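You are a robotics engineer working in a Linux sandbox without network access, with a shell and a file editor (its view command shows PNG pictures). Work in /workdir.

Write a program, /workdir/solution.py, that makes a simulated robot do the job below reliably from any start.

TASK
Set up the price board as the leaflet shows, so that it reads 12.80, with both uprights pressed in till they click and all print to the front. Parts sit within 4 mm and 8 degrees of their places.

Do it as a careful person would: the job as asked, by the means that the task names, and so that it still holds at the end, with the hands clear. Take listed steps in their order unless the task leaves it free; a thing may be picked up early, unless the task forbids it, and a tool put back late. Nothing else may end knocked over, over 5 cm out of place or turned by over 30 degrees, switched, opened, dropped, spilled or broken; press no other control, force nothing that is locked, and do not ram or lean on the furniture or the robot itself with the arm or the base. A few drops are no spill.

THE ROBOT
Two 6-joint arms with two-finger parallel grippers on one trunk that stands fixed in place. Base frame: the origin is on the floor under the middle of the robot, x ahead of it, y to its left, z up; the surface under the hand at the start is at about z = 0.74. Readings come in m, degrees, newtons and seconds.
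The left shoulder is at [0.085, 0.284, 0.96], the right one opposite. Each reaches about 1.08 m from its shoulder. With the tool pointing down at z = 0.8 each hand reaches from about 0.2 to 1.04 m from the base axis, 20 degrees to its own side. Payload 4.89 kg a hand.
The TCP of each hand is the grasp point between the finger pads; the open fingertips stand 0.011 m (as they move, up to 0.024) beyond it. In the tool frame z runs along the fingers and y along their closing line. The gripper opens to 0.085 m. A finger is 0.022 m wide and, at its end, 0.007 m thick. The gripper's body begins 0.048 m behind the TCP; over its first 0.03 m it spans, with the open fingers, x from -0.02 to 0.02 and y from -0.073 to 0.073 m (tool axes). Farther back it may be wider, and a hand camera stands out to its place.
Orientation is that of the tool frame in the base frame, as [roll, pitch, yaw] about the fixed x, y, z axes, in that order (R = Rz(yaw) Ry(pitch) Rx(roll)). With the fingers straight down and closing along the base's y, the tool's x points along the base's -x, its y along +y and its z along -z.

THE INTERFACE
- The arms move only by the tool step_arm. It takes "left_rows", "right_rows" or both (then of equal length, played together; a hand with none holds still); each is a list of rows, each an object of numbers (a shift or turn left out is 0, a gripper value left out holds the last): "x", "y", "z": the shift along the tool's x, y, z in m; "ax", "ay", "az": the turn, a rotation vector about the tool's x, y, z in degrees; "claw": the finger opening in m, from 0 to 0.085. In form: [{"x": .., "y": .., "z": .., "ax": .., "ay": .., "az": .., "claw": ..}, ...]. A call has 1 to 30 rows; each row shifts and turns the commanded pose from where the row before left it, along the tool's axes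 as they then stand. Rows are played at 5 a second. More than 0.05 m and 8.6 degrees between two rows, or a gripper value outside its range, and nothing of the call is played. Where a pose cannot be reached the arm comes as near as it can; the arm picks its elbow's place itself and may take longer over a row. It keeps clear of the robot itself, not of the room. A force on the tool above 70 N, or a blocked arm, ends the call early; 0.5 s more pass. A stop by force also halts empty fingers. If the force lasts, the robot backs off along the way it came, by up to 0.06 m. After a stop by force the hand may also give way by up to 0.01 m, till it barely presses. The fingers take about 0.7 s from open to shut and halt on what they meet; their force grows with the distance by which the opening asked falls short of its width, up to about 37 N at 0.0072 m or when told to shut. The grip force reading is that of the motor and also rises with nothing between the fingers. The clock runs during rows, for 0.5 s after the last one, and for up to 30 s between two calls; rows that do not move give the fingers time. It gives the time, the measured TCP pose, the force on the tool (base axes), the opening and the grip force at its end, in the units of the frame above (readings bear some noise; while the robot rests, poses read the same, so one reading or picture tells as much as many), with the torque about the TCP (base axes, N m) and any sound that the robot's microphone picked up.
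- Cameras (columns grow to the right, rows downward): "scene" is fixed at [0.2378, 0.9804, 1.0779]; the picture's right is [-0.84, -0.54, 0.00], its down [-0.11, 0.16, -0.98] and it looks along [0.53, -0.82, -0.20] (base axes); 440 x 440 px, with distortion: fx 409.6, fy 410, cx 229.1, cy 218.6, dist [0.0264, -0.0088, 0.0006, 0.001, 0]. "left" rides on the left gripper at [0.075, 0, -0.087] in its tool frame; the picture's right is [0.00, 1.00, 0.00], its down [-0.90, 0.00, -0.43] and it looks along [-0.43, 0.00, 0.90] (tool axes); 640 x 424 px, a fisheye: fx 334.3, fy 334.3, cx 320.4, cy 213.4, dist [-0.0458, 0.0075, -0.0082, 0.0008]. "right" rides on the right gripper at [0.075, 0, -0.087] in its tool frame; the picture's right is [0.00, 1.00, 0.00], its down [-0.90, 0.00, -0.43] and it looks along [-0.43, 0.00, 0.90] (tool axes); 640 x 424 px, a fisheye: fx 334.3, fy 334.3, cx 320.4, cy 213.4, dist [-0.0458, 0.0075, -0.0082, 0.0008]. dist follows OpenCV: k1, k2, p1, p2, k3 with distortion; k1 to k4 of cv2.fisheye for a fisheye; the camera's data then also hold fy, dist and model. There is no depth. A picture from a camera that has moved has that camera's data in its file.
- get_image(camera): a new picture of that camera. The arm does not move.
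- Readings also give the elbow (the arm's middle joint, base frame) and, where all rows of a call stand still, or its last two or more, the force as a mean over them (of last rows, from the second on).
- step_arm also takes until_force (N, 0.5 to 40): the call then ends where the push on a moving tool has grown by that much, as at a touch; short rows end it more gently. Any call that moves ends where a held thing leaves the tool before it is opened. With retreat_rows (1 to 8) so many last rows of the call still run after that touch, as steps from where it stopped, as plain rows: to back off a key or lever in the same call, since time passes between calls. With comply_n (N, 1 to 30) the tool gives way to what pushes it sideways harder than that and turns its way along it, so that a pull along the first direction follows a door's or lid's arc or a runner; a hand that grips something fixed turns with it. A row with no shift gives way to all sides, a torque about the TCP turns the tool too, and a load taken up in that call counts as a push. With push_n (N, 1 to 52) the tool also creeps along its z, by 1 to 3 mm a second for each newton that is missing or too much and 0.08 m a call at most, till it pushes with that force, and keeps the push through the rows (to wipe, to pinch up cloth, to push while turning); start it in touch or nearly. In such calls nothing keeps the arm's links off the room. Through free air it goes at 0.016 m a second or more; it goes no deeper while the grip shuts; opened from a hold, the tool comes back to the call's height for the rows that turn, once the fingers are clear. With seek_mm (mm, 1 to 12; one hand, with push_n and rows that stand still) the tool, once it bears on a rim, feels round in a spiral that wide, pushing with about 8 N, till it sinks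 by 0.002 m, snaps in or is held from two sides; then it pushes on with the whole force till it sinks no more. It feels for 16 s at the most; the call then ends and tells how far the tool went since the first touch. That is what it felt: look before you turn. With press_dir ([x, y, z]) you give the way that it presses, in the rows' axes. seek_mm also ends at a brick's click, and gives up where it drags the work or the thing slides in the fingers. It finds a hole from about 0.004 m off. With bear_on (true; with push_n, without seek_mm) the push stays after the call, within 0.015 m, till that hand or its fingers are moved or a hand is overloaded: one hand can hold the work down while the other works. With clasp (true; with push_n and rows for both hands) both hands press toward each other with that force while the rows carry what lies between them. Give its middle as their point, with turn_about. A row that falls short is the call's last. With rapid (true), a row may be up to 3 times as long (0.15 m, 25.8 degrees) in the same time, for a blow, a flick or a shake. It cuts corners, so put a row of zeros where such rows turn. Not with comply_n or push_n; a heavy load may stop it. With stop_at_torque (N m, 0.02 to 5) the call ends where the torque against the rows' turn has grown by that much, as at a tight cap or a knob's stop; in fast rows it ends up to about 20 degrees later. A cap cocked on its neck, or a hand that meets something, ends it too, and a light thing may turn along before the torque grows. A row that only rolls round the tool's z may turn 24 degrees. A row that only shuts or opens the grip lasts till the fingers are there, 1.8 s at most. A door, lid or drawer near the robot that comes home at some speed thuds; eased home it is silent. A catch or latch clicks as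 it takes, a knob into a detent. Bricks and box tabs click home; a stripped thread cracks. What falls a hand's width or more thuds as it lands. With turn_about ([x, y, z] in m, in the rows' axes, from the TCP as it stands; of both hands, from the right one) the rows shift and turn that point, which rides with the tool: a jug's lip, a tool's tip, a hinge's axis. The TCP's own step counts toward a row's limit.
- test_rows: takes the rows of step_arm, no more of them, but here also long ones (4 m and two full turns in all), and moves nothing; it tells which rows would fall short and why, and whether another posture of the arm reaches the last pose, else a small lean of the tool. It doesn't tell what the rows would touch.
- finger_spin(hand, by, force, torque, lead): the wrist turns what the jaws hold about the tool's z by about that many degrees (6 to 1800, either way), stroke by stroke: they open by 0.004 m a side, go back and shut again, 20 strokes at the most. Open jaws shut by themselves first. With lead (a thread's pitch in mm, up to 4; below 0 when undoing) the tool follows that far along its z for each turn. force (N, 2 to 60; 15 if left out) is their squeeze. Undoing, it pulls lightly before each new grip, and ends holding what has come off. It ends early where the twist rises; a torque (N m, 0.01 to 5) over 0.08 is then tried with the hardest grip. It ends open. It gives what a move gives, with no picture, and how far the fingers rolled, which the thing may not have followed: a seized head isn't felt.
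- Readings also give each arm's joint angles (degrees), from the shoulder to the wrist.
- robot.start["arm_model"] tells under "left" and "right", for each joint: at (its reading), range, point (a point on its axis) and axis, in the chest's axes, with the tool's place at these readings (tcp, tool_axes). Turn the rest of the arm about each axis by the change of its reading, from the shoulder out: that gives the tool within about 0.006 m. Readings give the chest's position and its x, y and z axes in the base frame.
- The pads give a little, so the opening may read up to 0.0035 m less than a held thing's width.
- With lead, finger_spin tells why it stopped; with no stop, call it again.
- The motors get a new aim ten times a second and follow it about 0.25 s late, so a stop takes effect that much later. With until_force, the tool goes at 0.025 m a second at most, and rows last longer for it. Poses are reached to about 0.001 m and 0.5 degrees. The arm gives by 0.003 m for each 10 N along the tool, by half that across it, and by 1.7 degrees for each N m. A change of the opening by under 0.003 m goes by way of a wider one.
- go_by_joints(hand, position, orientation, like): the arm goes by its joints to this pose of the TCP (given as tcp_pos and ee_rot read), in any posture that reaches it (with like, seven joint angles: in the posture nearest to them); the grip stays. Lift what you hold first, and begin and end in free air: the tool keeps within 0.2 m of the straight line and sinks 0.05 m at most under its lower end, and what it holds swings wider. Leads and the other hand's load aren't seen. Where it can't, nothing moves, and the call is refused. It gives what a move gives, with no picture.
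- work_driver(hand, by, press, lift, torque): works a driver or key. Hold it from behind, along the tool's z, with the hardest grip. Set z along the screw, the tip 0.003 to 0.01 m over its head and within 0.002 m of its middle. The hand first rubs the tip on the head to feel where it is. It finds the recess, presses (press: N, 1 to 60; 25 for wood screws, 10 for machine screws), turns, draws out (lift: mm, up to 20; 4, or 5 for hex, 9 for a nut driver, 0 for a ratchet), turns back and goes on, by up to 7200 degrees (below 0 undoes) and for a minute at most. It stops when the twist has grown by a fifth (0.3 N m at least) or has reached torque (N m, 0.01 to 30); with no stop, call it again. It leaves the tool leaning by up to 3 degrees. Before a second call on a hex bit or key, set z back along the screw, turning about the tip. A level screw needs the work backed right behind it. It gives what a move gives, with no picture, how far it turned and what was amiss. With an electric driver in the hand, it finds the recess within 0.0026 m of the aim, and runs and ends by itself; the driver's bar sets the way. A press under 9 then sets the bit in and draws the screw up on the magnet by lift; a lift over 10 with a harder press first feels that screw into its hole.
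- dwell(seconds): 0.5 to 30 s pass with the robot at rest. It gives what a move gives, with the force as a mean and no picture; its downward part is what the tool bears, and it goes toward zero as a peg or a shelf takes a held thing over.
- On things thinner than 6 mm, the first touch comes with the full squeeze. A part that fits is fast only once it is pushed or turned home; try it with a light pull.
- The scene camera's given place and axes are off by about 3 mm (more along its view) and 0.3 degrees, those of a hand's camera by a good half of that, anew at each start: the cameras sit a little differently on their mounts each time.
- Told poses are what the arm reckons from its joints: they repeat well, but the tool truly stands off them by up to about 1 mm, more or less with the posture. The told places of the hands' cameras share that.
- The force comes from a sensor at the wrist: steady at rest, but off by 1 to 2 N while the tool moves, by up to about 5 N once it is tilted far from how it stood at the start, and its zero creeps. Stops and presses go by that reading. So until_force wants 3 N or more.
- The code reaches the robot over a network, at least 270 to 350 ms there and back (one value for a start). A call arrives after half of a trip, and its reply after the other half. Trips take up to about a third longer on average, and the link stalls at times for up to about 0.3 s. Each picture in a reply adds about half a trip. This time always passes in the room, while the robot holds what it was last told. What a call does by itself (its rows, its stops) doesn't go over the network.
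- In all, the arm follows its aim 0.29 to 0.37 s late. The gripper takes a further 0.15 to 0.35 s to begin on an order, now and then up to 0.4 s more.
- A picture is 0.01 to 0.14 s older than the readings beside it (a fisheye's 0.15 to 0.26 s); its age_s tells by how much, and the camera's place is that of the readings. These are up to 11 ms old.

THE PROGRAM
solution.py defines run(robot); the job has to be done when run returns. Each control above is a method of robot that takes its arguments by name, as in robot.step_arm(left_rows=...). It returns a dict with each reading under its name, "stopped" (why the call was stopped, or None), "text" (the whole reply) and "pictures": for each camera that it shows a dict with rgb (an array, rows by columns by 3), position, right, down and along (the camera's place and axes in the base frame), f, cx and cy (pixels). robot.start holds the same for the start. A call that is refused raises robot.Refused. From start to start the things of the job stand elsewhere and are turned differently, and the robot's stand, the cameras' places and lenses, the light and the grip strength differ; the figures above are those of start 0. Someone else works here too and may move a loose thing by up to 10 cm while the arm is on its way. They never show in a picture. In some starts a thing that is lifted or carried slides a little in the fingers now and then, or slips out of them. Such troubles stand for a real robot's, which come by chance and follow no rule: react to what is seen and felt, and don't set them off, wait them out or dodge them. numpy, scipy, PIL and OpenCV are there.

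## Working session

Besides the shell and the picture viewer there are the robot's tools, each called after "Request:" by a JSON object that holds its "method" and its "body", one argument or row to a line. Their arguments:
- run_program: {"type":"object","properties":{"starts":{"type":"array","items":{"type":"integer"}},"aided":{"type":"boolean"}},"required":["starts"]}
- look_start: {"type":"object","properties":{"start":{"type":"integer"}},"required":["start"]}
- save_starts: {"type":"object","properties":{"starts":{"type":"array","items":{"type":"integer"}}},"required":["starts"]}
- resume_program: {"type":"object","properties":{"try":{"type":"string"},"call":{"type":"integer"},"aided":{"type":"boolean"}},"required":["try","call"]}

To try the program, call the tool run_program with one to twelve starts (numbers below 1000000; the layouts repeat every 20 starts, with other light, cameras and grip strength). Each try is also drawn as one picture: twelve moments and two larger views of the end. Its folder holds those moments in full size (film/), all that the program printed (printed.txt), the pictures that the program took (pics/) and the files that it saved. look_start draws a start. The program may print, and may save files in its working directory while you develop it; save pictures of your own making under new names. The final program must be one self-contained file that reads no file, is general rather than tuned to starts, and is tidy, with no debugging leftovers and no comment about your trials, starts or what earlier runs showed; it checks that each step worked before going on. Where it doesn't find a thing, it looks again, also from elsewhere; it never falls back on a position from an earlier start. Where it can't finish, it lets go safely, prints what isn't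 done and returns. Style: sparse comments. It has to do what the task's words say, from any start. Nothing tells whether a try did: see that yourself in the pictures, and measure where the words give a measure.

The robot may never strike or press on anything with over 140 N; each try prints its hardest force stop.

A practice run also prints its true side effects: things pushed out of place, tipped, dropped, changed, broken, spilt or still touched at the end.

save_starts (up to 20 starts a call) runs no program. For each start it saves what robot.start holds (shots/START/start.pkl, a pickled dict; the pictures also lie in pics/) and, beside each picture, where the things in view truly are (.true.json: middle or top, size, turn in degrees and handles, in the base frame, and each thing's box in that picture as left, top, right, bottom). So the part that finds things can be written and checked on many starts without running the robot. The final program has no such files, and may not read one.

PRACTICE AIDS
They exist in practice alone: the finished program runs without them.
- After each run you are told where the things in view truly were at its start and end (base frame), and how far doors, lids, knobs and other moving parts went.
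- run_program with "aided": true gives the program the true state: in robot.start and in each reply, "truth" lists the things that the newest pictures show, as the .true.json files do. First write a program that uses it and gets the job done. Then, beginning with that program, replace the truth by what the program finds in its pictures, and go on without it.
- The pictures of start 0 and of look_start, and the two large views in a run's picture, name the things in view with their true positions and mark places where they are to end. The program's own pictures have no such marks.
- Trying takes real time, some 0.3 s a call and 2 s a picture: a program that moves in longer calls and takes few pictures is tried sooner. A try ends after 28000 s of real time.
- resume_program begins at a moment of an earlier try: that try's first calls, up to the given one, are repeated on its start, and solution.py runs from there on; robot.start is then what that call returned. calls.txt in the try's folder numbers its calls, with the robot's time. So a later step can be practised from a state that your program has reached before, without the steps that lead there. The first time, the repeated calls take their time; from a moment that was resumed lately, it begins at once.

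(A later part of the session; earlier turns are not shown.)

```bash
cd /workdir && cat src/a_geom.py src/b_shapes.py
```

```text
"""Sets up the price board: tiles 1 2 8 0 and unit, two uprights, two panels, top rail, star."""
import contextlib
import copy
import dataclasses
import functools
import itertools

import cv2
import numpy as np
from scipy.ndimage import gaussian_filter1d
from scipy.optimize import linear_sum_assignment
from scipy.spatial.distance import cdist
from scipy.spatial.transform import Rotation

MM = 0.001
DEG = np.pi / 180
UP = np.array([0.0, 0.0, 1.0])


# ---------------------------------------------------------------- poses (4 x 4 matrices)

def shift(x=0.0, y=0.0, z=0.0):
    T = np.eye(4)
    T[:3, 3] = x, y, z
    return T


def at(x=0.0, y=0.0, z=0.0):
    return shift(x * MM, y * MM, z * MM)


def turn(x=0.0, y=0.0, z=0.0):
    T = np.eye(4)
    T[:3, :3] = Rotation.from_euler('xyz', [x, y, z], degrees=True).as_matrix()
    return T


def twist(v):
    T = shift(*v[:3])
    T[:3, :3] = Rotation.from_rotvec(v[3:]).as_matrix()
    return T


def untwist(T):
    return np.r_[T[:3, 3], Rotation.from_matrix(T[:3, :3]).as_rotvec()]


def inv(T):
    return np.linalg.inv(T)


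def apply(T, points):
    return np.asarray(points, float) @ T[:3, :3].T + T[:3, 3]


def yaw_of(T):
    return np.arctan2(T[1, 0], T[0, 0]) / DEG


def wrap(angle, period=360.0):
    return (angle + period / 2) % period - period / 2


def planar(x, y, yaw, z):
    return shift(x, y, z) @ turn(z=yaw)


def flat(T):
    return np.array([T[0, 3], T[1, 3], yaw_of(T)])


def apart(A, B):
    d = untwist(inv(A) @ B)
    return np.linalg.norm(d[:3]), np.linalg.norm(d[3:]) / DEG


def lattice(*axes):
    return list(itertools.product(*axes))


DOWN = turn(y=180)


# ---------------------------------------------------------------- shapes (mm; x to the right, y to the back, z up)

REDDER, YELLOWER, BLUER, ORANGER = (0.9, -0.6, -0.3), (0.45, 0.35, -0.8), (-0.8, 0.0, 0.8), (0.8, -0.2, -0.6)
DARKER, LIGHTER, ANY = (-0.33,) * 3, (0.33,) * 3, (0, 0, 0)
FAR = 0.06


class Shape:
    """Boxes that hide things, and edges to fit. An edge's tint is how its inner side differs from the outer;
    on an edge between two faces it holds only where one of them is turned away."""

    def __init__(self):
        self.boxes = np.zeros((0, 2, 3))
        self.edges = np.zeros((0, 2, 3))
        self.faces = np.zeros((0, 2, 3))
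        self.inward = np.zeros((0, 3))
        self.tints = np.zeros((0, 3))

    def edge(self, a, b, inward=(0, 0, 0), tint=ANY, faces=((0, 0, 0),) * 2):
        self.edges = np.r_[self.edges, [np.array([a, b]) * MM]]
        self.faces = np.r_[self.faces, [faces]]
        self.inward = np.r_[self.inward, [inward]]
        self.tints = np.r_[self.tints, [tint]]
        return self

    def rect(self, xs, ys, z, tint=ANY):
        for x, side in zip(sorted(xs), (1, -1)):
            self.edge((x, ys[0], z), (x, ys[1], z), (side, 0, 0), tint)
        for y, side in zip(sorted(ys), (1, -1)):
            self.edge((xs[0], y, z), (xs[1], y, z), (0, side, 0), tint)
        return self

    def solid(self, xs, ys, zs):
        self.boxes = np.r_[self.boxes, [np.sort(np.array([xs, ys, zs]), axis=1).T * MM]]
        return self

    def box(self, xs, ys, zs, tint=ANY, foot=True, top=True):
        ends = np.sort(np.array([xs, ys, zs], float), axis=1)
        for axis, i, j in itertools.product(range(3), (0, 1), (0, 1)):
            u, v = (axis + 1) % 3, (axis + 2) % 3
            points = np.zeros((2, 3))
            points[:, axis], points[:, u], points[:, v] = ends[axis], ends[u, i], ends[v, j]
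            faces = np.eye(3)[[u, v]] * [[2 * i - 1], [2 * j - 1]]
            if (foot or faces[:, 2].min() >= 0) and (top or faces[:, 2].max() <= 0):
                self.edge(*points, -faces.sum(0), tint, faces)
        return self.solid(xs, ys, zs)

    def add(self, other, offset):
        self.boxes = np.r_[self.boxes, other.boxes + np.multiply(offset, MM)]
        self.edges = np.r_[self.edges, other.edges + np.multiply(offset, MM)]
        for name in ('faces', 'inward', 'tints'):
            setattr(self, name, np.r_[getattr(self, name), getattr(other, name)])
        return self

    def distance(self, points):
        """Each point's distance from the nearest box, below 0 inside."""
        over = np.maximum(self.boxes[:, 0] - points[..., None, :], points[..., None, :] - self.boxes[:, 1])
        return (np.linalg.norm(np.maximum(over, 0), axis=-1) + np.minimum(over.max(-1), 0)).min(-1)

    def nearest(self, points):
        """The least distance of any of the points, FAR at most."""
        points = points[np.all((points > self.bounds[0] - FAR) & (points < self.bounds[1] + FAR), axis=1)]
        return self.distance(points).min(initial=FAR)

    def skin(self):
        """Points all over the boxes, closer together on the small ones."""
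        found = [np.unique(self.edges.reshape(-1, 3), axis=0)]
        for low, high in self.boxes:
            spacing = np.clip(np.median(high - low) / 4, 0.006, 0.02)
            points = np.array(lattice(*[np.linspace(a, b, 2 + int((b - a) / spacing)) for a, b in zip(low, high)]))
            found.append(points[((points == low) | (points == high)).any(1)])
        return np.vstack(found)

    def bounds(self):
        points = np.vstack([self.boxes.reshape(-1, 3), self.edges.reshape(-1, 3)])
        return np.array([points.min(0), points.max(0)])

    @property
    def middle(self):
        return self.bounds.mean(0)

    @property
    def size(self):
        return self.bounds[1] - self.bounds[0]

    def patches(self, size):
        """Middles, outward normals and areas of patches that cover the boxes."""
        found = []
        for box, axis, side in itertools.product(self.boxes, range(3), (0, 1)):
            counts = np.where(np.arange(3) == axis, 1, np.ceil((box[1] - box[0]) / size)).astype(int)
            steps = (box[1] - box[0]) / counts
            middles = box[0] + (np.array(list(np.ndindex(*counts))) + 0.5) * steps
            middles[:, axis] = box[side, axis]
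            found += [(*m, *np.eye(3)[axis] * (2 * side - 1), steps.prod() / steps[axis]) for m in middles]
        found = np.array(found)
        return found[:, :3], found[:, 3:6], found[:, 6]

    def hides(self, eye, points):
        if not len(self.boxes) or not len(points):
            return np.zeros(len(points), bool)
        way = points - eye
        way[np.abs(way) < 1e-9] = 1e-9
        t = (self.boxes + np.array([[0.02], [-0.02]]) * MM - eye) / way[:, None, None, :]
        enter, leave = t.min(2).max(2), t.max(2).min(2)
        return ((enter < leave) & (enter < 1) & (leave > 0)).any(1)


def gap(A, a, B, b):
    """The distance between the shapes a and b at the poses A and B, FAR at most."""
    T = inv(B) @ A
    if np.linalg.norm(apply(T, a.middle) - b.middle) > (np.linalg.norm(a.size) + np.linalg.norm(b.size)) / 2 + FAR:
        return FAR
    least = b.nearest(apply(T, a.skin))
    return least if least == FAR else min(least, a.nearest(apply(inv(T), b.skin)))


def span(middle, size):
    return middle - size / 2, middle + size / 2


def tip_depth(width):
    """How far the fingertips stand beyond the TCP."""
    return np.sqrt(0.057 ** 2 - (width / 2 - 0.006) ** 2) - 0.0327


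@functools.lru_cache(None)
def gripper_shape(width):
    half, tip = width / MM / 2, tip_depth(width) / MM
    s = Shape().solid((-39, 39), (-44, 44), (-250, -72)).solid((-22, 22), (-74, 74), (-80, -47))
    s.solid((58, 95), (-20, 20), (-125, -92))
    for side in (-1, 1):
        s.solid((-11.5, 11.5), (side * half, side * (half + 9)), (tip - 22, tip + 0.5))
        s.solid((-11.5, 11.5), (side * half, side * (half + 15)), (tip - 45, tip - 12))
        s.solid((-20, 20), (side * (half * 0.6 + 1), side * (half + 36)), (-50, tip - 36))
    return s


def open_fingers_shape():
    s = Shape()
    for k in (-1, 1):
        s.edge((10.6, k * 44.45, -26.6), (10.6, k * 44.45, 10.1), (0, k, 0), LIGHTER)
        s.edge((10.6, k * 49.7, -26.6), (10.6, k * 49.7, -2), (0, -k, 0), LIGHTER)
        s.edge((10.6, k * 44.45, -26.6), (10.6, k * 49.7, -26.6), (0, 0, 1), LIGHTER)
        s.edge((10.6, k * 42.6, 10.1), (10.6, k * 49.7, 10.1), (0, 0, -1), DARKER)
        s.edge((10.6, k * 42.6, 10.1), (-10.6, k * 42.6, 10.1), (0, 0, -1), DARKER)
        s.edge((-10.6, k * 42.6, 10.1), (-10.6, k * 42.6, -26.6), (0, k, 0), DARKER)
    return s


PLATE_TOP, STRIP_Y, STRIP_TOP = 14, -40, 34
SLOTS = (-98.2, -52.1, 4.1, 50.2, 98.2)
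SOCKET_X, SOCKET_Y, SOCKET_TOP, GROOVE_FOOT = 112.2, 35.4, 42, 68
RACK_PLACES = [(x, y) for y in (-110.3, -20.3, 69.7) for x in (-66, 0, 66)]


def base_shape():
    s = Shape().solid(span(0, 266), span(0, 126), (0, PLATE_TOP - 0.5)).rect(span(0, 270), span(0, 129.8), 11.5, DARKER)
    s.box(span(0, 250.5), span(STRIP_Y, 18.2), (PLATE_TOP, STRIP_TOP), REDDER)
    s.box(span(-24, 9.1), span(STRIP_Y, 4.1), (STRIP_TOP, 48), YELLOWER, foot=False)
    for x in SLOTS:
        s.rect(span(x, 43.6), span(STRIP_Y, 7), STRIP_TOP, DARKER)
    for x in (-SOCKET_X, SOCKET_X):
        s.box(span(x, 36), span(SOCKET_Y, 30), (PLATE_TOP, SOCKET_TOP), foot=False)
        s.rect(span(x, 24.6), span(SOCKET_Y, 18.3), SOCKET_TOP, DARKER)
    return s


def plate_shape(width, height, tint):
    return Shape().box(span(0, width), span(0, 4), (0, height), tint)


def upright_shape():
    s = Shape().box(span(0, 20), span(0, 14), (2, 198), top=False)
    for k in (-1, 1):
        s.edge((-8.7, 6.7 * k, 199), (8.7, 6.7 * k, 199), faces=((0, k, 0), (0, 0, 1)))
        for y in (-2.3, 2.3):
            s.edge((10 * k, y, GROOVE_FOOT), (10 * k, y, 188), (0, -y, 0), DARKER, ((k, 0, 0), (-k, 0, 0)))
    return s


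def rail_shape():
    return Shape().box(span(0, 256), span(0, 24), (0, 22), DARKER).rect(span(0, 28.6), span(0, 6.5), 22, DARKER)


def star_shape():
    s = Shape().box(span(0, 24), span(0, 3), (0, 24), ORANGER, top=False)
    s.solid(span(0, 48), span(0, 3), (30, 82)).solid(span(0, 69), span(0, 3), span(56, 4))
    rim = [np.array([r * np.cos(k * np.pi / 14), 0, r * np.sin(k * np.pi / 14)])
           for k, r in zip(range(-4, 19), itertools.cycle((35.5, 30)))]
    for a, b in zip(rim, rim[1:]):
        inward = np.cross((0, -1, 0), b - a)
        s.edge(a + (0, 0, 56), b + (0, 0, 56), inward / np.linalg.norm(inward), ORANGER)
    return s


def figure_rack_shape():
    s = Shape().rect(span(0, 220), span(0, 280), 8).solid(span(0, 216), span(0, 276), (0, 6))
    for x, y in RACK_PLACES[1::3]:
        s.box(span(x, 188), span(y, 17), (8, 24), foot=False)
    return s


def frame_rack_shape():
    s = Shape().rect(span(0, 280), span(0, 290), 8, BLUER).solid(span(0, 276), span(0, 286), (0, 7))
    s.box(span(0, 160), span(107, 32), (8, 34), foot=False)
    for x, y in itertools.product((-70, 70), (-45, 30)):
        s.solid(span(x, 22), span(y, 16), (8, 22))
    return s


def leaflet_zone():
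    """Where the leaflet may stand, from the figure rack."""
    s = Shape()
    for step in range(4):
        s.solid(span(0, 460), (200 + 35 * step, 450), (80 * step, 80 * step + 70))
    return s


def arc(x, z, radius_x, radius_z, first=0, last=360):
    return [(x + radius_x * np.cos(a), z + radius_z * np.sin(a)) for a in np.linspace(first, last, 24) * DEG]


STROKES = {'0': [arc(0, 42, 11, 17.5)],
           '1': [[(-7, 52), (3, 59), (3, 25)]],
           '2': [arc(0, 50, 10, 9.5, 165, -30) + [(-10, 26), (11, 26)]],
           '4': [[(6, 25), (6, 59), (-11, 35), (13, 35)]],
           '7': [[(-11, 58), (11, 58), (-3, 25)]],
           '8': [arc(0, 51, 9.5, 8.5), arc(0, 34.5, 11, 10)]}

BASE, FIGURE_RACK, FRAME_RACK, LEAFLET_ZONE = base_shape(), figure_rack_shape(), frame_rack_shape(), leaflet_zone()
TILE, UNIT = plate_shape(40, 66, YELLOWER), plate_shape(40, 66, ANY)
NAME_PANEL, OFFER_PANEL = plate_shape(214, 74, ANY), plate_shape(214, 40, REDDER)
UPRIGHT, RAIL, STAR = upright_shape(), rail_shape(), star_shape()



@dataclasses.dataclass
class Mark:
    """Print or a recess that tells which way a part is turned: points on a face, and their log colours."""
    points: np.ndarray
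    normal: np.ndarray
    shades: np.ndarray


def face_points(middle, size):
    return np.array(lattice(*[np.linspace(*span(m, s), 1 + int(s / 1.2)) for m, s in zip(middle, size)])) * MM


def recess(middle, size, surround, normal):
    points = face_points(middle, surround)
    inside = np.all(np.abs(points / MM - middle) <= np.divide(size, 2) + 0.01, axis=1)
    return Mark(points, np.array(normal), np.outer(inside, [-0.4] * 3))


MARKS = {UPRIGHT: [recess((10 * k, 0, 162), (0, 4.6, 48), (0, 11, 48), (k, 0, 0)) for k in (-1, 1)],
         RAIL: [recess((0, 0, 22), (28.6, 6.5, 0), (42, 18, 0), UP)]
         + [recess((SOCKET_X * k, 0, 0), (22, 16, 0), (29, 22, 0), -UP) for k in (-1, 1)]}


def turnings(shape):
    """The ways in which a part may be turned with the same outline."""
    ways = {UPRIGHT: [turn(), turn(x=180)], RAIL: [turn(x=a) for a in (0, 90, 180, 270)], STAR: [turn(), turn(z=180)]}
    return [shift(*shape.middle) @ way @ shift(*-shape.middle)
            for way in ways.get(shape, [turn(), turn(x=180), turn(y=180), turn(z=180)])]
```

```bash
cd /workdir && cat src/c_vision.py src/d_search.py
```

```text
# ---------------------------------------------------------------- pictures and edge fitting

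class View:
    """A picture with its camera. `screens` are (pose, shape) pairs that hide what lies behind them."""

    def __init__(self, picture, pose=None, screens=()):
        self.rgb = picture['rgb'].astype(np.float32)
        self.focal = np.array([picture['f'], picture.get('fy', picture['f'])])
        self.centre = np.array([picture['cx'], picture['cy']])
        self.dist = np.asarray(picture.get('dist', np.zeros(5)), float)
        self.fisheye = picture.get('model') == 'fisheye'
        self.pose = camera_pose(picture) if pose is None else pose
        self.screens = list(screens)

    def project(self, points, pose=None):
        q = apply(inv(self.pose if pose is None else pose), points)
        r = np.hypot(q[..., 0], q[..., 1]) + 1e-12
        angle = np.arctan2(r, q[..., 2])
        k = self.dist
        if self.fisheye:
            a = np.minimum(angle, 1.3) ** 2
            rho = angle * (1 + a * (k[0] + a * (k[1] + a * (k[2] + a * k[3]))))
        else:
            t = np.tan(np.minimum(angle, 1.0))
            rho = t * (1 + t * t * (k[0] + t * t * k[1]))
        return self.centre + self.focal * q[..., :2] * (rho / r)[..., None]

    def inside(self, uv, margin=4):
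        h, w = self.rgb.shape[:2]
        ok = (uv[..., 0] > margin) & (uv[..., 0] < w - margin) & (uv[..., 1] > margin) & (uv[..., 1] < h - margin)
        return ok & (np.linalg.norm((uv - self.centre) / self.focal, axis=-1) < 0.94)

    def rays(self, uv):
        """Unit directions (base frame) of these pixels."""
        angles = np.linspace(0, 1.25 if self.fisheye else 0.95, 400)
        radii = self.project(np.c_[np.sin(angles), 0 * angles, np.cos(angles)], np.eye(4))[:, 0] - self.centre[0]
        d = (uv - self.centre) / self.focal
        r = np.linalg.norm(d, axis=-1, keepdims=True) + 1e-9
        angle = np.interp(r, radii / self.focal[0], angles)
        return np.concatenate([d / r * np.sin(angle), np.cos(angle)], -1) @ self.pose[:3, :3].T

    def sample(self, uv, image=None):
        image = self.rgb if image is None else image
        flat = uv.reshape(-1, 2).astype(np.float32)
        grid = np.pad(flat, ((0, -len(flat) % 512), (0, 0))).reshape(-1, 512, 2)
        out = cv2.remap(image, grid, None, cv2.INTER_CUBIC, borderMode=cv2.BORDER_REPLICATE)
        return out.reshape((-1,) + image.shape[2:])[:len(flat)].reshape(uv.shape[:-1] + image.shape[2:])

    def clear(self, points, others=()):
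        """Which points are in the picture with nothing known in front of them."""
        ok = self.inside(self.project(points))
        for pose, shape in self.screens + list(others):
            ok[ok] = ~shape.hides(apply(inv(pose), self.pose[:3, 3]), apply(inv(pose), points[ok]))
        return ok


def camera_pose(picture):
    T = shift(*picture['position'])
    T[:3, :3] = Rotation.from_matrix(np.array([picture[k] for k in ('right', 'down', 'along')]).T).as_matrix()
    return T


class Body:
    """A shape at a pose, free by `play` (mm and degrees, along and about the axes of `pivot`)."""

    def __init__(self, shape, pose, play=(0,) * 6, pivot=np.eye(4), reach=8):
        self.shape, self.pose, self.pivot, self.reach = shape, pose, pivot, reach
        self.play = np.array(play, float) * np.repeat([MM, DEG], 3)
        self.match = 0.0
        self.seen = 0

    def moved(self, v):
        return self.pose @ self.pivot @ twist(v) @ inv(self.pivot)


class Trace:
    """Short pieces of a body's edges in one view, with the picture's contrast across each piece."""
    STEP = 0.5

    def __init__(self, view, body, others, reach):
        self.view, self.body = view, body
        shape = body.shape
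        ends = apply(body.pose, shape.edges)
        pixels = np.linalg.norm(np.diff(view.project(ends), axis=1)[:, 0], axis=1)
        count = np.where(pixels > 6, np.clip(np.round(pixels / 12), 1, 30), 0).astype(int)
        self.edge = np.repeat(np.arange(len(ends)), count)
        index = np.arange(len(self.edge)) - np.repeat(np.cumsum(count) - count, count)
        trim = np.minimum(2.0 / np.maximum(pixels, 1), 0.3)[self.edge, None]
        along = trim + (1 - 2 * trim) * (index[:, None] + np.linspace(0.1, 0.9, 5)) / count[self.edge, None]
        a, b = shape.edges[self.edge, 0, None], shape.edges[self.edge, 1, None]
        local = a + (b - a) * along[..., None]
        world = apply(body.pose, local)
        ok = view.clear(world[:, ::2].reshape(-1, 3), others).reshape(-1, 3).all(1)
        self.edge, self.along, self.local = self.edge[ok], along[ok, 2], local[ok, 2]
        self.size = len(self.edge)
        if not self.size:
            return
        uv = view.project(world[ok])
        tangent = uv[:, -1] - uv[:, 0]
        self.normal = tangent[:, ::-1] * [-1, 1] / np.linalg.norm(tangent, axis=1, keepdims=True)
        self.uv = uv[:, 2]
        self.offsets = np.arange(-reach - 3, reach + 3.01, self.STEP)
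        across = self.offsets[:, None] * self.normal[:, None, None, :]
        profile = view.sample(uv[:, :, None, :] + across).mean(1)
        slope = gaussian_filter1d(profile, 0.7 / self.STEP, axis=1, order=1, mode='nearest') / self.STEP
        level = 25 + gaussian_filter1d(profile.mean(2), 12 / self.STEP, axis=1, mode='nearest')
        to_eye = apply(inv(body.pose), view.pose[:3, 3]) - self.local
        crease = (np.einsum('mfc,mc->mf', shape.faces[self.edge], to_eye) > 0).all(1)
        tint = shape.tints[self.edge] * ~crease[:, None]
        inward = view.project(apply(body.pose, self.local + 0.3 * MM * shape.inward[self.edge])) - self.uv
        signed = np.einsum('mtc,mc->mt', slope, tint) * np.sign((inward * self.normal).sum(1))[:, None]
        grey = slope.mean(2, keepdims=True)
        plain = np.linalg.norm(grey + 1.5 * (slope - grey), axis=2) / np.sqrt(3)
        self.contrast = np.where(tint.any(1)[:, None], np.maximum(signed, 0), plain) / level
        self.worth = self.contrast / (self.contrast + 0.04)
        self.expected = np.zeros(self.size)

    def score(self, moves):
        """Mean worth of the pieces for each row of pixel moves along their normals."""
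        i = np.clip(np.round((moves - self.offsets[0]) / self.STEP).astype(int), 0, len(self.offsets) - 1)
        return self.worth[np.arange(self.size), i].mean(-1)

    def align(self, reach, swing):
        """Best slide and turn of the whole outline in the picture."""
        steps = np.arange(-reach, reach + 0.01, 1.0)
        arm = self.uv - self.uv.mean(0)
        spin = arm[:, 0] * self.normal[:, 1] - arm[:, 1] * self.normal[:, 0]
        spin /= max(np.abs(spin).max(), 1.0)
        grid = np.array(list(itertools.product(steps, steps, np.arange(-swing, swing + 0.01, 1.0))))
        moves = grid @ np.c_[self.normal, spin].T
        self.expected = moves[np.argmax(self.score(moves) - 0.03 * (grid ** 2).sum(1) / max(reach, 1) ** 2)]

    def peaks(self, width):
        """The edge nearest to where each piece is expected, and its weight."""
        c = self.contrast
        top = np.zeros_like(c, bool)
        top[:, 1:-1] = (c[:, 1:-1] > c[:, :-2]) & (c[:, 1:-1] >= c[:, 2:])
        merit = top * self.worth * np.exp(-0.5 * ((self.offsets - self.expected[:, None]) / width) ** 2)
        i = np.clip(merit.argmax(1), 1, len(self.offsets) - 2)
        m = np.arange(self.size)
        left, mid, right = c[m, i - 1], c[m, i], c[m, i + 1]
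        fine = np.clip(0.5 * (right - left) / np.maximum(2 * mid - left - right, 1e-9), -0.5, 0.5)
        weight = np.where((merit[m, i] > 0.03) & (mid > 0.012), self.worth[m, i], 0.0)
        return self.offsets[i] + fine * self.STEP, weight


def fit(views, bodies, camera_play=(0.0, 0.0), rounds=2):
    """Moves bodies and cameras, each within its play, till the bodies' edges lie on those in the pictures."""
    items = list(bodies) + list(views)
    play = np.concatenate([b.play for b in bodies] + [np.repeat(np.multiply(camera_play, [MM, DEG]), 3)] * len(views))
    prior = np.diag(np.ones(len(play)))
    total = np.zeros(len(play))
    normal = prior
    for lap in range(rounds):
        solids = [(b.pose, b.shape) for b in bodies]
        traces = [Trace(v, b, solids, 2 * b.reach if lap == 0 else 3)
                  for v in views for b in bodies if len(b.shape.edges)]
        traces = [t for t in traces if t.size >= 3]
        if not traces:
            break
        blocks = []
        for t in traces:
            if lap == 0:
                t.align(t.body.reach, t.body.reach // 2 if t.body.play[3:].max() > 0.5 * DEG else 0)
            J = np.zeros((t.size, len(play)))
            world = apply(t.body.pose, t.local)
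            for k, e in enumerate(np.eye(6) * 1e-5):
                J[:, 6 * items.index(t.body) + k] = \
                    ((t.view.project(apply(t.body.moved(e), t.local)) - t.uv) * t.normal).sum(1)
                J[:, 6 * items.index(t.view) + k] = \
                    ((t.view.project(world, t.view.pose @ twist(e)) - t.uv) * t.normal).sum(1)
            blocks.append(J * play / 1e-5)
        J = np.vstack(blocks)
        for width in (2.0, 1.5, 1.0, 0.8) if lap == 0 else (1.2, 0.9, 0.7):
            found, weight = map(np.concatenate, zip(*[t.peaks(width) for t in traces]))
            miss = found - np.concatenate([t.expected for t in traces])
            for _ in range(3):
                w = weight / (1 + (miss / (0.6 * width)) ** 2) / 0.7 ** 2
                normal = J.T @ (J * w[:, None]) + prior
                x = np.linalg.solve(normal, J.T @ (w * found) - total)
                miss = found - J @ x
            for t, block in zip(traces, blocks):
                t.expected = block @ x
        total += x
        good = np.split((np.abs(miss) < 1.0) & (weight > 0.3), np.cumsum([t.size for t in traces])[:-1])
        for b in bodies:
            own = np.concatenate([g for t, g in zip(traces, good) if t.body is b] + [np.zeros(0, bool)])
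            b.seen, b.match = int(own.sum()), own.sum() / max(len(own), 1)
        for item, v in zip(items, (x * play).reshape(-1, 6)):
            item.pose = item.moved(v) if isinstance(item, Body) else item.pose @ twist(v)
    spread = np.sqrt(np.diag(np.linalg.inv(normal))) * play
    for b, s in zip(bodies, spread.reshape(-1, 6)):
        b.spread = s / np.repeat([MM, DEG], 3)


# ---------------------------------------------------------------- finding things by their colours

CELL = 0.004
TABLE_AREA = (0.32, 1.32), (-0.8, 0.8)


def ramp(value, zero, one):
    return np.clip((value - zero) / (one - zero), 0, 1)


def colour_maps(view, table):
    """For each colour a map from -1 (absent) to 1, measured against the table's colour; 0 behind the hands."""
    if hasattr(view, 'maps'):
        return view.maps
    h, w = view.rgb.shape[:2]
    coarse = np.stack(np.meshgrid(np.arange(1.5, w, 4), np.arange(1.5, h, 4)), -1)
    rays = view.rays(coarse).reshape(-1, 3)
    spots = view.pose[:3, 3] + rays * np.clip((table - view.pose[2, 3]) / np.minimum(rays[:, 2:], -1e-3), 0, 2)
    free = view.clear(spots).reshape(coarse.shape[:2])
    log = np.log(cv2.GaussianBlur(view.rgb, (0, 0), 0.7) + 8)
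    ground = log[2::4, 2::4][free & ((spots[:, 0] > 0.5) & (spots[:, 0] < 1.15)).reshape(free.shape)]
    if len(ground) < 100:
        ground = log[2::4, 2::4].reshape(-1, 3)
    ground = ground[np.ptp(ground, axis=1) < 0.35]
    ground = ground[ground[:, 1] >= np.percentile(ground[:, 1], 90) - 0.35]
    r, g, b = np.moveaxis(log - np.median(ground, axis=0), -1, 0)
    light = (r + g + b) / 3
    grey = ramp(np.maximum(np.abs(r - g), np.abs(r - b)), 0.42, 0.28)
    maps = dict(red=ramp(r - g, 0.5, 0.75) * ramp(g - b, 0.45, 0.3),
                orange=ramp(r - g, 0.4, 0.6) * ramp(g - b, 0.3, 0.45),
                yellow=ramp(g - b, 0.3, 0.55) * ramp(r - g, 0.55, 0.4),
                blue=ramp(b - r, 0.25, 0.45),
                dark=ramp(light, -0.4, -0.65) * grey,
                pale=ramp(light, -0.6, -0.4) * grey)
    free = cv2.erode(cv2.resize(free.astype(np.uint8), (w, h), interpolation=cv2.INTER_NEAREST), np.ones((7, 7)))
    view.maps = {name: ((2 * m - 1) * free).astype(np.float32) for name, m in maps.items()}
    view.free = free.astype(np.float32)
    return view.maps


def colour_at(views, table, colour, points):
    """The colour map's mean over the views at these points; 0 where none of them sees."""
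    total, count = np.zeros(points.shape[:-1], np.float32), np.zeros(points.shape[:-1], np.float32)
    for view in views:
        layer = colour_maps(view, table)[colour]
        uv = view.project(points)
        u, v = np.moveaxis(np.clip(np.round(uv), 0, np.array(layer.shape[::-1]) - 1).astype(int), -1, 0)
        seen = view.inside(uv)
        total += layer[v, u] * seen
        count += view.free[v, u] * seen
    return total / np.maximum(count, 1)


def search(views, table, pattern, yaws, near=None, radius=0.15, count=1):
    """The best (score, pose) pairs for a pattern: a list of (colour, weight, height, points), in mm."""
    area = TABLE_AREA if near is None else [span(c, 2 * radius + 0.4) for c in near[:2]]
    xs, ys = (np.arange(*limits, CELL) for limits in area)
    grid = np.stack(np.meshgrid(xs, ys, [table], indexing='ij'), -1)[:, :, 0]
    layers = {key: np.pad(colour_at(views, table, key[0], grid + UP * key[1] * MM), 60)
              for key in {(colour, height) for colour, _, height, _ in pattern}}
    scores = np.zeros((len(yaws), len(xs), len(ys)), np.float32)
    for score, yaw in zip(scores, yaws):
        for colour, weight, height, points in pattern:
            cells = np.round(np.array(points) * MM @ turn(z=yaw)[:2, :2].T / CELL).astype(int) + 60
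            part = sum(layers[colour, height][i:i + len(xs), j:j + len(ys)] for i, j in cells)
            score += part * (weight / len(points))
    scores /= sum(abs(part[1]) for part in pattern)
    if near is not None:
        scores[:, np.linalg.norm(grid[..., :2] - near[:2], axis=-1) > radius] = -1
    found = []
    for _ in range(count):
        k, i, j = np.unravel_index(scores.argmax(), scores.shape)
        k0, i0, j0 = max(k - 3, 0), max(i - 6, 0), max(j - 6, 0)
        peak = np.maximum(scores[k0:k + 4, i0:i + 7, j0:j + 7] - scores[k, i, j] + 0.03, 0)
        dk, di, dj = np.tensordot(np.indices(peak.shape), peak, 3) / peak.sum()
        yaw = yaws[k0] + dk * (yaws[1] - yaws[0])
        found.append((float(scores[k, i, j]), planar(xs[i0] + di * CELL, ys[j0] + dj * CELL, yaw, table)))
        scores[:, max(i - 15, 0):i + 16, max(j - 15, 0):j + 16] = -1
    return found


def frame_points(half_x, half_y):
    t = np.linspace(-0.95, 0.95, 9)
    return lattice(t * half_x, (-half_y, half_y)) + lattice((-half_x, half_x), t * half_y)


BASE_PATTERN = [('red', 3, 30, lattice(np.linspace(-120, 120, 15), (-45, -35))),
                ('red', -1, 30, lattice(np.linspace(-110, 110, 7), (-70, -12))),
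                ('red', -0.5, 30, lattice((-138, 138), (-44, -36))),
                ('dark', 2, 12, lattice(np.linspace(-126, 126, 9), (0, 30, 57))),
                ('dark', -1, 12, frame_points(147, 77))]
FRAME_RACK_PATTERN = [('blue', 2, 8, frame_points(134, 139)), ('blue', -2, 8, frame_points(148, 153)),
                      ('blue', 1, 8, lattice(np.linspace(-100, 100, 5), (-75, -15, 70)))]
FIGURE_RACK_PATTERN = [('yellow', 1, z, [(x + dx, y) for x, y in RACK_PLACES[:6] for dx in (-16, 16)])
                       for z in (30, 45, 60, 73)]
FIGURE_RACK_PATTERN += [('yellow', -0.5, 73, [(x + dx, y + 16) for x, y in RACK_PLACES[:6] for dx in (-12, 12)]),
                        ('orange', 0.7, 45, lattice((-12, 12), (70,))), ('orange', 0.3, 90, lattice((-8, 8), (70,)))]
RAIL_PATTERN = [('dark', 3, 24, lattice(np.linspace(-122, 122, 15), (-7, 7))),
                ('dark', -2, 24, lattice(np.linspace(-120, 120, 9), (-34, 34))),
                ('dark', -0.6, 24, lattice((-144, 144), (-4, 4)))]
```

```bash
cd /workdir && cat src/d_wide.py src/e_robot.py
```

```text
# ---------------------------------------------------------------- wide searches for a part that has slid or fallen

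def depth_map(view, solids):
    """The distance to the nearest of the (pose, shape) solids at each pixel; infinite where there is none."""
    h, w = view.rgb.shape[:2]
    rays = view.rays(np.stack(np.meshgrid(np.arange(0.5, w, 2), np.arange(0.5, h, 2)), -1)).reshape(-1, 3)
    depth = np.full(len(rays), np.inf, np.float32)
    for pose, shape in solids:
        eye, local = apply(inv(pose), view.pose[:3, 3]), rays @ pose[:3, :3] + 1e-12
        for box in shape.boxes - eye:
            middle, radius = box.mean(0), np.linalg.norm(box[1] - box[0]) / 2
            limit = middle @ middle - radius ** 2
            near = np.flatnonzero(local @ middle > (np.sqrt(limit) if limit > 0 else -np.inf))
            t = box[:, None] / local[near]
            enter, leave = t.min(0).max(1), t.max(0).min(1)
            hit = (enter < leave) & (enter > 0)
            depth[near[hit]] = np.minimum(depth[near[hit]], enter[hit])
    return cv2.resize(depth.reshape(h // 2, w // 2), (w, h), interpolation=cv2.INTER_NEAREST)


class Probe:
    """A view with the distance to what is known at each pixel."""

    def __init__(self, view, solids):
        self.view, self.eye = view, view.pose[:3, 3]
        self.depth = depth_map(view, view.screens + list(solids))

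    def pixels(self, points, slack=0.004):
        """Row and column of each point, and whether it can be seen."""
        uv = self.view.project(points)
        u, v = np.moveaxis(np.clip(np.round(uv), 0, np.array(self.depth.shape[::-1]) - 1).astype(int), -1, 0)
        return uv, (v, u), self.view.inside(uv) & (np.linalg.norm(points - self.eye, axis=-1) < self.depth[v, u] + slack)


def carry(poses, vectors, w=1):
    """Points (w = 1) or directions (w = 0) as they lie at each of the poses."""
    return vectors @ poses[:, :3, :3].transpose(0, 2, 1) + w * poses[:, None, :3, 3]


def scatter(poses, spread, pivot, rng):
    """Each pose shifted and turned about the pivot at random (mm and degrees)."""
    v = rng.normal(size=(len(poses), 6)) * spread * np.repeat([MM, DEG], 3)
    moves = np.tile(np.eye(4), (len(poses), 1, 1))
    moves[:, :3, :3], moves[:, :3, 3] = Rotation.from_rotvec(v[:, 3:]).as_matrix(), v[:, :3]
    return poses @ shift(*pivot) @ moves @ shift(*-pivot)


def climb(score, poses, spread, pivot, keep=40, laps=10, tries=20):
    """The best poses climb the score by shrinking random steps. Returns scores and poses, best first."""
    rng = np.random.default_rng(0)
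    scores = np.concatenate([score(poses[i:i + 1000]) for i in range(0, len(poses), 1000)])
    for lap in range(laps):
        order = np.argsort(-scores)[:keep if lap < laps // 2 else max(keep // 3, 1)]
        scores, poses = scores[order], poses[order]
        trials = scatter(np.repeat(poses, tries, axis=0), np.multiply(spread, 0.8 ** lap), pivot, rng)
        results = score(trials).reshape(-1, tries)
        best = results.argmax(1) + tries * np.arange(len(poses))
        better = results.max(1) > scores
        scores[better], poses[better] = results.max(1)[better], trials[best][better]
    order = np.argsort(-scores)
    return scores[order], poses[order]


def edge_scorer(probes, shape, blur=1.4):
    """A function that rates poses by how much of the shape's outline lies on edges in the pictures."""
    lengths = np.linalg.norm(shape.edges[:, 1] - shape.edges[:, 0], axis=1)
    counts = np.clip(np.round(lengths / 0.006), 1, 10).astype(int)
    edge = np.repeat(np.arange(len(counts)), counts)
    along = np.concatenate([(np.arange(n) + 0.5) / n for n in counts])[:, None]
    ways = (shape.edges[:, 1] - shape.edges[:, 0])[edge]
    points, steps = shape.edges[edge, 0] + along * ways, ways / counts[edge, None]
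    inwards, firsts, slopes = 0.3 * MM * shape.inward[edge], np.cumsum(counts) - counts, []
    for probe in probes:
        smooth = cv2.GaussianBlur(probe.view.rgb, (0, 0), blur)
        level = 25 + cv2.GaussianBlur(smooth.mean(2), (0, 0), 8)
        slopes.append(np.stack(np.gradient(smooth, axis=(1, 0)), -1) / level[..., None, None])

    def score(poses):
        world, total = carry(poses, points), np.zeros(len(poses))
        for probe, slope in zip(probes, slopes):
            uv, index, seen = probe.pixels(world)
            to_eye = np.einsum('nji,nj->ni', poses[:, :3, :3], probe.eye - poses[:, :3, 3])[:, None] - points
            facing = np.einsum('mfc,nmc->nmf', shape.faces[edge], to_eye)
            way, inward = (probe.view.project(world + carry(poses, v, 0)) - uv for v in (0.1 * steps, inwards))
            length = np.linalg.norm(way, axis=-1) + 1e-9
            way /= length[..., None]
            normal = way[..., ::-1] * [-1, 1]
            normal *= np.sign((normal * inward).sum(-1) + 1e-12)[..., None]
            across, lengthwise = (np.einsum('nmcd,nmd->nmc', slope[index], v) for v in (normal, way))
            tinted = shape.tints[edge].any(1) & ~(facing > 0).all(-1)
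            contrast = np.where(tinted, (across * shape.tints[edge]).sum(-1), np.abs(across).mean(-1))
            contrast = np.maximum(contrast - 1.5 * np.abs(lengthwise).mean(-1), 0)
            weight = 10 * length * (seen & (facing >= 0).any(-1))
            shown, worth = (np.add.reduceat(v, firsts, axis=1) for v in (weight, weight * contrast / (contrast + 0.02)))
            total += (np.sqrt(shown) * (worth / (shown + 1e-9) - 0.4)).sum(1)
        return total
    return score


def slide_search(probes, shape, pose, grip):
    """The pose of a held part that may have slid and turned between the pads; `grip` is the tool in its frame."""
    rng = np.random.default_rng(0)
    score, tool = edge_scorer(probes, shape), pose @ grip
    starts = np.vstack([tool[None]] + [scatter(np.tile(tool, (count, 1, 1)), spread, np.zeros(3), rng)
                                       for count, spread in ((500, (5, 0, 5, 0, 3, 0)), (2500, (14, 0, 16, 0, 12, 0)))])
    scores, tools = climb(lambda poses: score(poses @ inv(grip)), starts, (4, 0.4, 4, 0, 3, 0), np.zeros(3), keep=24)
    return tools[0] @ inv(grip)


def change_map(probe, before, table, vacated):
    """From -1 where a picture is as before to 1 where it has changed; 0 where the part stood before."""
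    view = probe.view
    h, w = view.rgb.shape[:2]
    rays = view.rays(np.stack(np.meshgrid(np.arange(w), np.arange(h)), -1))
    depth = np.minimum(probe.depth, np.clip((table - probe.eye[2]) / np.minimum(rays[..., 2], -1e-3), 0, 2))
    old = before.sample(before.project(probe.eye + rays * depth[..., None]))
    new, old = (np.log(cv2.GaussianBlur(np.maximum(image, 0), (0, 0), 1.0) + 15) for image in (view.rgb, old))
    new -= np.median((new - old)[::4, ::4], axis=(0, 1))
    square = np.ones((3, 3))
    step = np.maximum(new - cv2.dilate(old, square), 0) - np.maximum(cv2.erode(old, square) - new, 0)
    shadow = ramp(np.ptp(step, axis=2), 0.14, 0.07) * ramp(step.mean(2), -0.8, -0.6) * (step.mean(2) < 0)
    changed = ramp(np.abs(step).max(2), 0.025, 0.11) * (1 - 0.35 * shadow)
    blind = cv2.dilate(np.isfinite(depth_map(view, [vacated])).astype(np.uint8), np.ones((7, 7)))
    return ((2 * changed - 1) * (1 - blind)).astype(np.float32)


def region_scorer(probes, changes, shape):
    """A function that rates poses by how much of the shape falls on what has changed: about 1 for each view."""
    points, normals, areas = shape.patches(max(0.008, shape.size.max() / 18))
    areas = areas / np.prod(np.sort(shape.size)[1:]) * 0.5 ** 2

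    def score(poses):
        world, ways, total = carry(poses, points), carry(poses, normals, 0), np.zeros(len(poses))
        for probe, change in zip(probes, changes):
            _, index, seen = probe.pixels(world)
            to_eye = probe.eye - world
            cover = areas * np.maximum((ways * to_eye).sum(-1), 0) / np.linalg.norm(to_eye, axis=-1) ** 3
            total += (cover * seen * change[index]).sum(1)
        return total
    return score


def fallen_poses(probes, changes, shape, table, count=6000):
    """Random poses of the shape, most of them lying flat, at spots that have changed in several views."""
    rng, spots = np.random.default_rng(0), []
    smooth = [cv2.blur(change, (5, 5)) for change in changes]
    for probe, change in zip(probes, smooth):
        pixels = np.argwhere(change > 0.1)[:, ::-1]
        if len(pixels):
            rays = probe.view.rays(rng.choice(pixels, 6000))
            heights = np.minimum(rng.exponential(rng.choice((0.015, 0.1), len(rays))), 0.3)
            spots.append(probe.eye + rays * ((table + heights - probe.eye[2]) / np.minimum(rays[:, 2], -0.1))[:, None])
    if not spots:
        return np.zeros((0, 4, 4))
    spots = np.vstack(spots)
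    votes = sum(change[index] * seen for change, (_, index, seen) in zip(smooth, (p.pixels(spots) for p in probes)))
    spots = spots[np.argsort(-votes)[:1500]]
    sides = [T for T in Rotation.create_group('O').as_matrix() if np.abs(T[2]) @ shape.size < 0.03]
    lying = Rotation.from_rotvec(np.outer(rng.uniform(0, 2 * np.pi, count), UP)).as_matrix() @ rng.choice(sides, count)
    poses = np.tile(np.eye(4), (count, 1, 1))
    poses[:, :3, :3] = np.where(rng.random((count, 1, 1)) < 0.5, lying, Rotation.from_quat(rng.normal(size=(count, 4))).as_matrix())
    inner = shape.middle + shape.size * rng.uniform(-0.4, 0.4, (count, 3))
    poses[:, :3, 3] = rng.choice(spots, count) - np.einsum('nij,nj->ni', poses[:, :3, :3], inner)
    return poses


def support_scorer(solids, shape, table):
    """A function that gives, for poses of the shape, minus the mm by which it floats or sinks into something."""
    points = shape.skin[np.linspace(0, len(shape.skin) - 1, 60).astype(int)]
    points = np.vstack([points] + [lattice(*box.T) for box in shape.boxes])

    def score(poses):
        world = carry(poses, points)
        least = world[..., 2].min(1) - table
        for pose, solid in solids:
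            least = np.minimum(least, solid.distance(apply(inv(pose), world)).min(1))
        return -np.maximum(np.abs(least / MM - 0.5) - 1, 0)
    return score


def shades(view, points):
    return np.log(np.maximum(view.sample(view.project(points)), 0) + 15)


def likeness(mark, view, pose):
    """How well the picture shows the mark on a part at this pose, up to 1; None if that face can't be seen."""
    to_eye = apply(inv(pose), view.pose[:3, 3]) - mark.points.mean(0)
    seen = view.clear(apply(pose, mark.points))
    if mark.normal @ to_eye < 0.4 * np.linalg.norm(to_eye) or seen.mean() < 0.5:
        return None
    wanted, best = mark.shades[seen] - mark.shades[seen].mean(0), 0.0
    for slip in lattice(*[(0,) if k else (-1.2, 0, 1.2) for k in mark.normal]):
        found = shades(view, apply(pose @ at(*slip), mark.points[seen]))
        found -= found.mean(0)
        best = max(best, (wanted * found).mean() / (wanted.std() * np.hypot(found.std(), 0.3 * wanted.std()) + 1e-9))
    return best

# ---------------------------------------------------------------- the robot

OPEN = 0.085


class Trouble(Exception):
    """A step did not work."""


class Dropped(Trouble):
    """A part has left the fingers."""


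class Hand:
    def __init__(self, name, start):
        self.name = name
        self.side = 1 if name == 'left' else -1
        self.read(start)
        self.aim = self.pose
        self.claw = OPEN
        self.holds = 0.0
        self.mount = inv(self.pose) @ camera_pose(start['pictures'][name])
        self.mend = np.eye(4)
        self.mends = []
        self.model = {k: np.array(v, float) for k, v in start['arm_model'][name].items()}
        self.chest = np.array(start['chest position'])

    def read(self, reply):
        self.pose = shift(*reply[self.name + '_tcp_pos']) @ turn(*reply[self.name + '_ee_rot'])
        self.force = np.array(reply[self.name + '_contact_force'])
        self.torque = np.array(reply[self.name + '_torque'])
        self.width = reply[self.name + '_width']
        self.joints = np.array(reply[self.name + '_joint angles'], float)

    def lag(self):
        """What has to be added to a pose for the arm to get there."""
        return inv(self.pose) @ self.aim

    @contextlib.contextmanager
    def supposing(self, pose, joints):
        saved = self.pose, self.joints
        self.pose, self.joints = pose, joints
        try:
            yield
        finally:
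            self.pose, self.joints = saved

    def calibrate(self, picture):
        """Corrects the camera's told place by where it sees its own open fingers."""
        view, fingers = View(picture), Body(open_fingers_shape(), self.pose, reach=12)
        fit([view], [fingers], (2.0, 0.25), rounds=3)
        if fingers.match > 0.6:
            self.mends.append(untwist(inv(camera_pose(picture)) @ view.pose))
            self.mend = twist(np.median(self.mends, axis=0))

    def chain(self, joints):
        """The tool's pose, and each joint's point and axis, at these joint angles."""
        m = self.model
        T = shift(*self.chest)
        points, axes = [], []
        for point, axis, change in zip(m['point'], m['axis'], (joints - m['at']) * DEG):
            points.append(apply(T, point))
            axes.append(T[:3, :3] @ axis)
            K = np.cross(np.eye(3), axis / max(np.linalg.norm(axis), 1e-9))
            step = np.eye(4)
            step[:3, :3] += np.sin(change) * K + (1 - np.cos(change)) * K @ K
            step[:3, 3] = point - step[:3, :3] @ point
            T = T @ step
        tool = shift(*m['tcp'])
        tool[:3, :3] = m['tool_axes'].T
        return T @ tool, np.array(points), np.array(axes)

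    def solve(self, goal, joints):
        """Joint angles near the given ones that reach the pose, or None."""
        for _ in range(25):
            T, points, axes = self.chain(joints)
            error = np.r_[goal[:3, 3] - T[:3, 3], 0.3 * Rotation.from_matrix(goal[:3, :3] @ T[:3, :3].T).as_rotvec()]
            if np.linalg.norm(error) < 0.0005:
                return joints
            J = np.c_[np.cross(axes, T[:3, 3] - points), 0.3 * axes].T
            step = J.T @ np.linalg.solve(J @ J.T + 1e-4 * np.eye(6), error) / DEG
            joints = joints + step / max(1.0, np.abs(step).max() / 20)
        return None

    def follow(self, poses, joints=None, step=0.12):
        """The (pose, joint angles) along these poses; None if the arm would near a limit, stretch or flip."""
        joints = self.joints if joints is None else joints
        low, high = self.model['range'].T
        last, states = self.chain(joints)[0], []
        for goal in poses:
            for T in between(last, goal, step, 20):
                joints = self.solve(T, joints)
                if joints is None or np.minimum(joints - low, high - joints)[high > low].min() < 4 \
                        or joints[3] < 14 or not 15 < joints[5] < 165:
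                    return None
                states.append((T, joints))
            last = goal
        return states

    def reaches(self, pose):
        """The joint angles for this pose in the arm's usual posture, or None."""
        if np.linalg.norm(apply(pose, (0, 0, -0.26)) - self.chest - self.model['point'][0]) > 1.0:
            return None
        states = self.follow([shift(0.6, 0.3 * self.side, 1.0) @ DOWN, pose], self.model['at'], 0.25)
        return states and states[-1][1]

    def wrist(self, joints):
        """Points along the forearm and the wrist."""
        tool, points, _ = self.chain(joints)
        corners = [points[3], points[4], points[5], apply(tool, (0, 0, -0.24))]
        return np.vstack([np.linspace(a, b, n) for a, b, n in zip(corners, corners[1:], (8, 4, 3))])


def between(A, B, step, spin):
    """Poses on the straight way from A to B, B included."""
    way = B[:3, 3] - A[:3, 3]
    swing = untwist(inv(A) @ B)[3:]
    n = int(max(1, np.ceil(np.linalg.norm(way) / step - 1e-6), np.ceil(np.linalg.norm(swing) / DEG / spin - 1e-6)))
    return [shift(*way * i / n) @ A @ twist(np.r_[0, 0, 0, swing * i / n]) for i in range(1, n + 1)]


class Rig:
    def __init__(self, robot):
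        self.robot = robot
        self.left, self.right = self.hands = [Hand(name, robot.start) for name in ('left', 'right')]
        self.reply = robot.start
        self.clicked = False

    def other(self, hand):
        return self.left if hand is self.right else self.right

    def take(self, reply):
        self.reply = reply
        for hand in self.hands:
            hand.read(reply)
        self.clicked |= any('heard' in line and ('snap' in line or 'click' in line) for line in reply['text'].split('\n'))

    def check_holds(self):
        for hand in self.hands:
            if hand.width < 0.5 * hand.holds:
                raise Dropped(f'a part slipped out of the {hand.name} hand')

    def play(self, paths, **options):
        """Plays lists of poses, one for each hand named. Returns why it was stopped, or None."""
        length = max(map(len, paths.values()))
        for first in range(0, length, 30):
            rows, played = {}, {}
            for hand, path in paths.items():
                played[hand] = [hand.aim] + [path[min(i, len(path) - 1)] for i in range(first, min(first + 30, length))]
                steps = [untwist(inv(A) @ B) / np.repeat([1, DEG], 3) for A, B in zip(played[hand], played[hand][1:])]
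                rows[hand.name + '_rows'] = [dict(zip(('x', 'y', 'z', 'ax', 'ay', 'az'), map(float, s)),
                                                  claw=float(hand.claw)) for s in steps]
            self.take(self.robot.step_arm(**rows, **options))
            stopped = self.reply['stopped']
            for hand, path in played.items():
                if stopped and "row's line" in stopped:
                    fine = [T for A, B in zip(path, path[1:]) for T in between(A, B, 0.0002, 0.2)]
                    hand.aim = min(fine, key=lambda T: np.linalg.norm((T - hand.pose)[:3] * [0.1, 0.1, 0.1, 1]))
                elif stopped or apart(path[-1], hand.pose)[0] > 0.004 + 0.0004 * np.linalg.norm(hand.force):
                    hand.aim = hand.pose
                else:
                    hand.aim = path[-1]
            self.check_holds()
            if stopped:
                return stopped
        return None

    def move(self, routes, step=0.045, spin=8.0, settle=2, **options):
        paths = {}
        for hand, route in routes.items():
            legs = [between(A, B, step, spin) + [B] for A, B in zip([hand.aim] + list(route), route)
                    if not np.allclose(A, B)]
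            paths[hand] = sum(legs, [])[:-1] + [route[-1]] * (settle if legs else max(settle, 1))
        return self.play(paths, **options)

    def go(self, hand, *route, claw=None, **options):
        if claw is not None:
            hand.claw = claw
        return self.move({hand: route}, **options)

    def grip(self, hand, claw):
        self.go(hand, hand.aim, claw=claw, settle=1)

    def look(self, hand, picture=None):
        picture = picture or self.robot.get_image(camera=hand.name)['pictures'][hand.name]
        if hand.width > 0.084 and len(hand.mends) < 5:
            hand.calibrate(picture)
        screens = [(h.pose, gripper_shape(h.width)) for h in self.hands]
        return View(picture, camera_pose(picture) @ hand.mend, screens)

    def viewpoint(self, hand, eye, target, yaw=0.0):
        """The tool pose that puts the hand's camera at `eye`, looking at `target`."""
        along = np.subtract(target, eye) / np.linalg.norm(np.subtract(target, eye))
        right = turn(z=yaw)[:3, 1]
        right = right - along * (along @ right)
        right /= np.linalg.norm(right)
        T = shift(*eye)
        T[:3, :3] = np.c_[right, np.cross(along, right), along]
        return T @ inv(hand.mount)
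```

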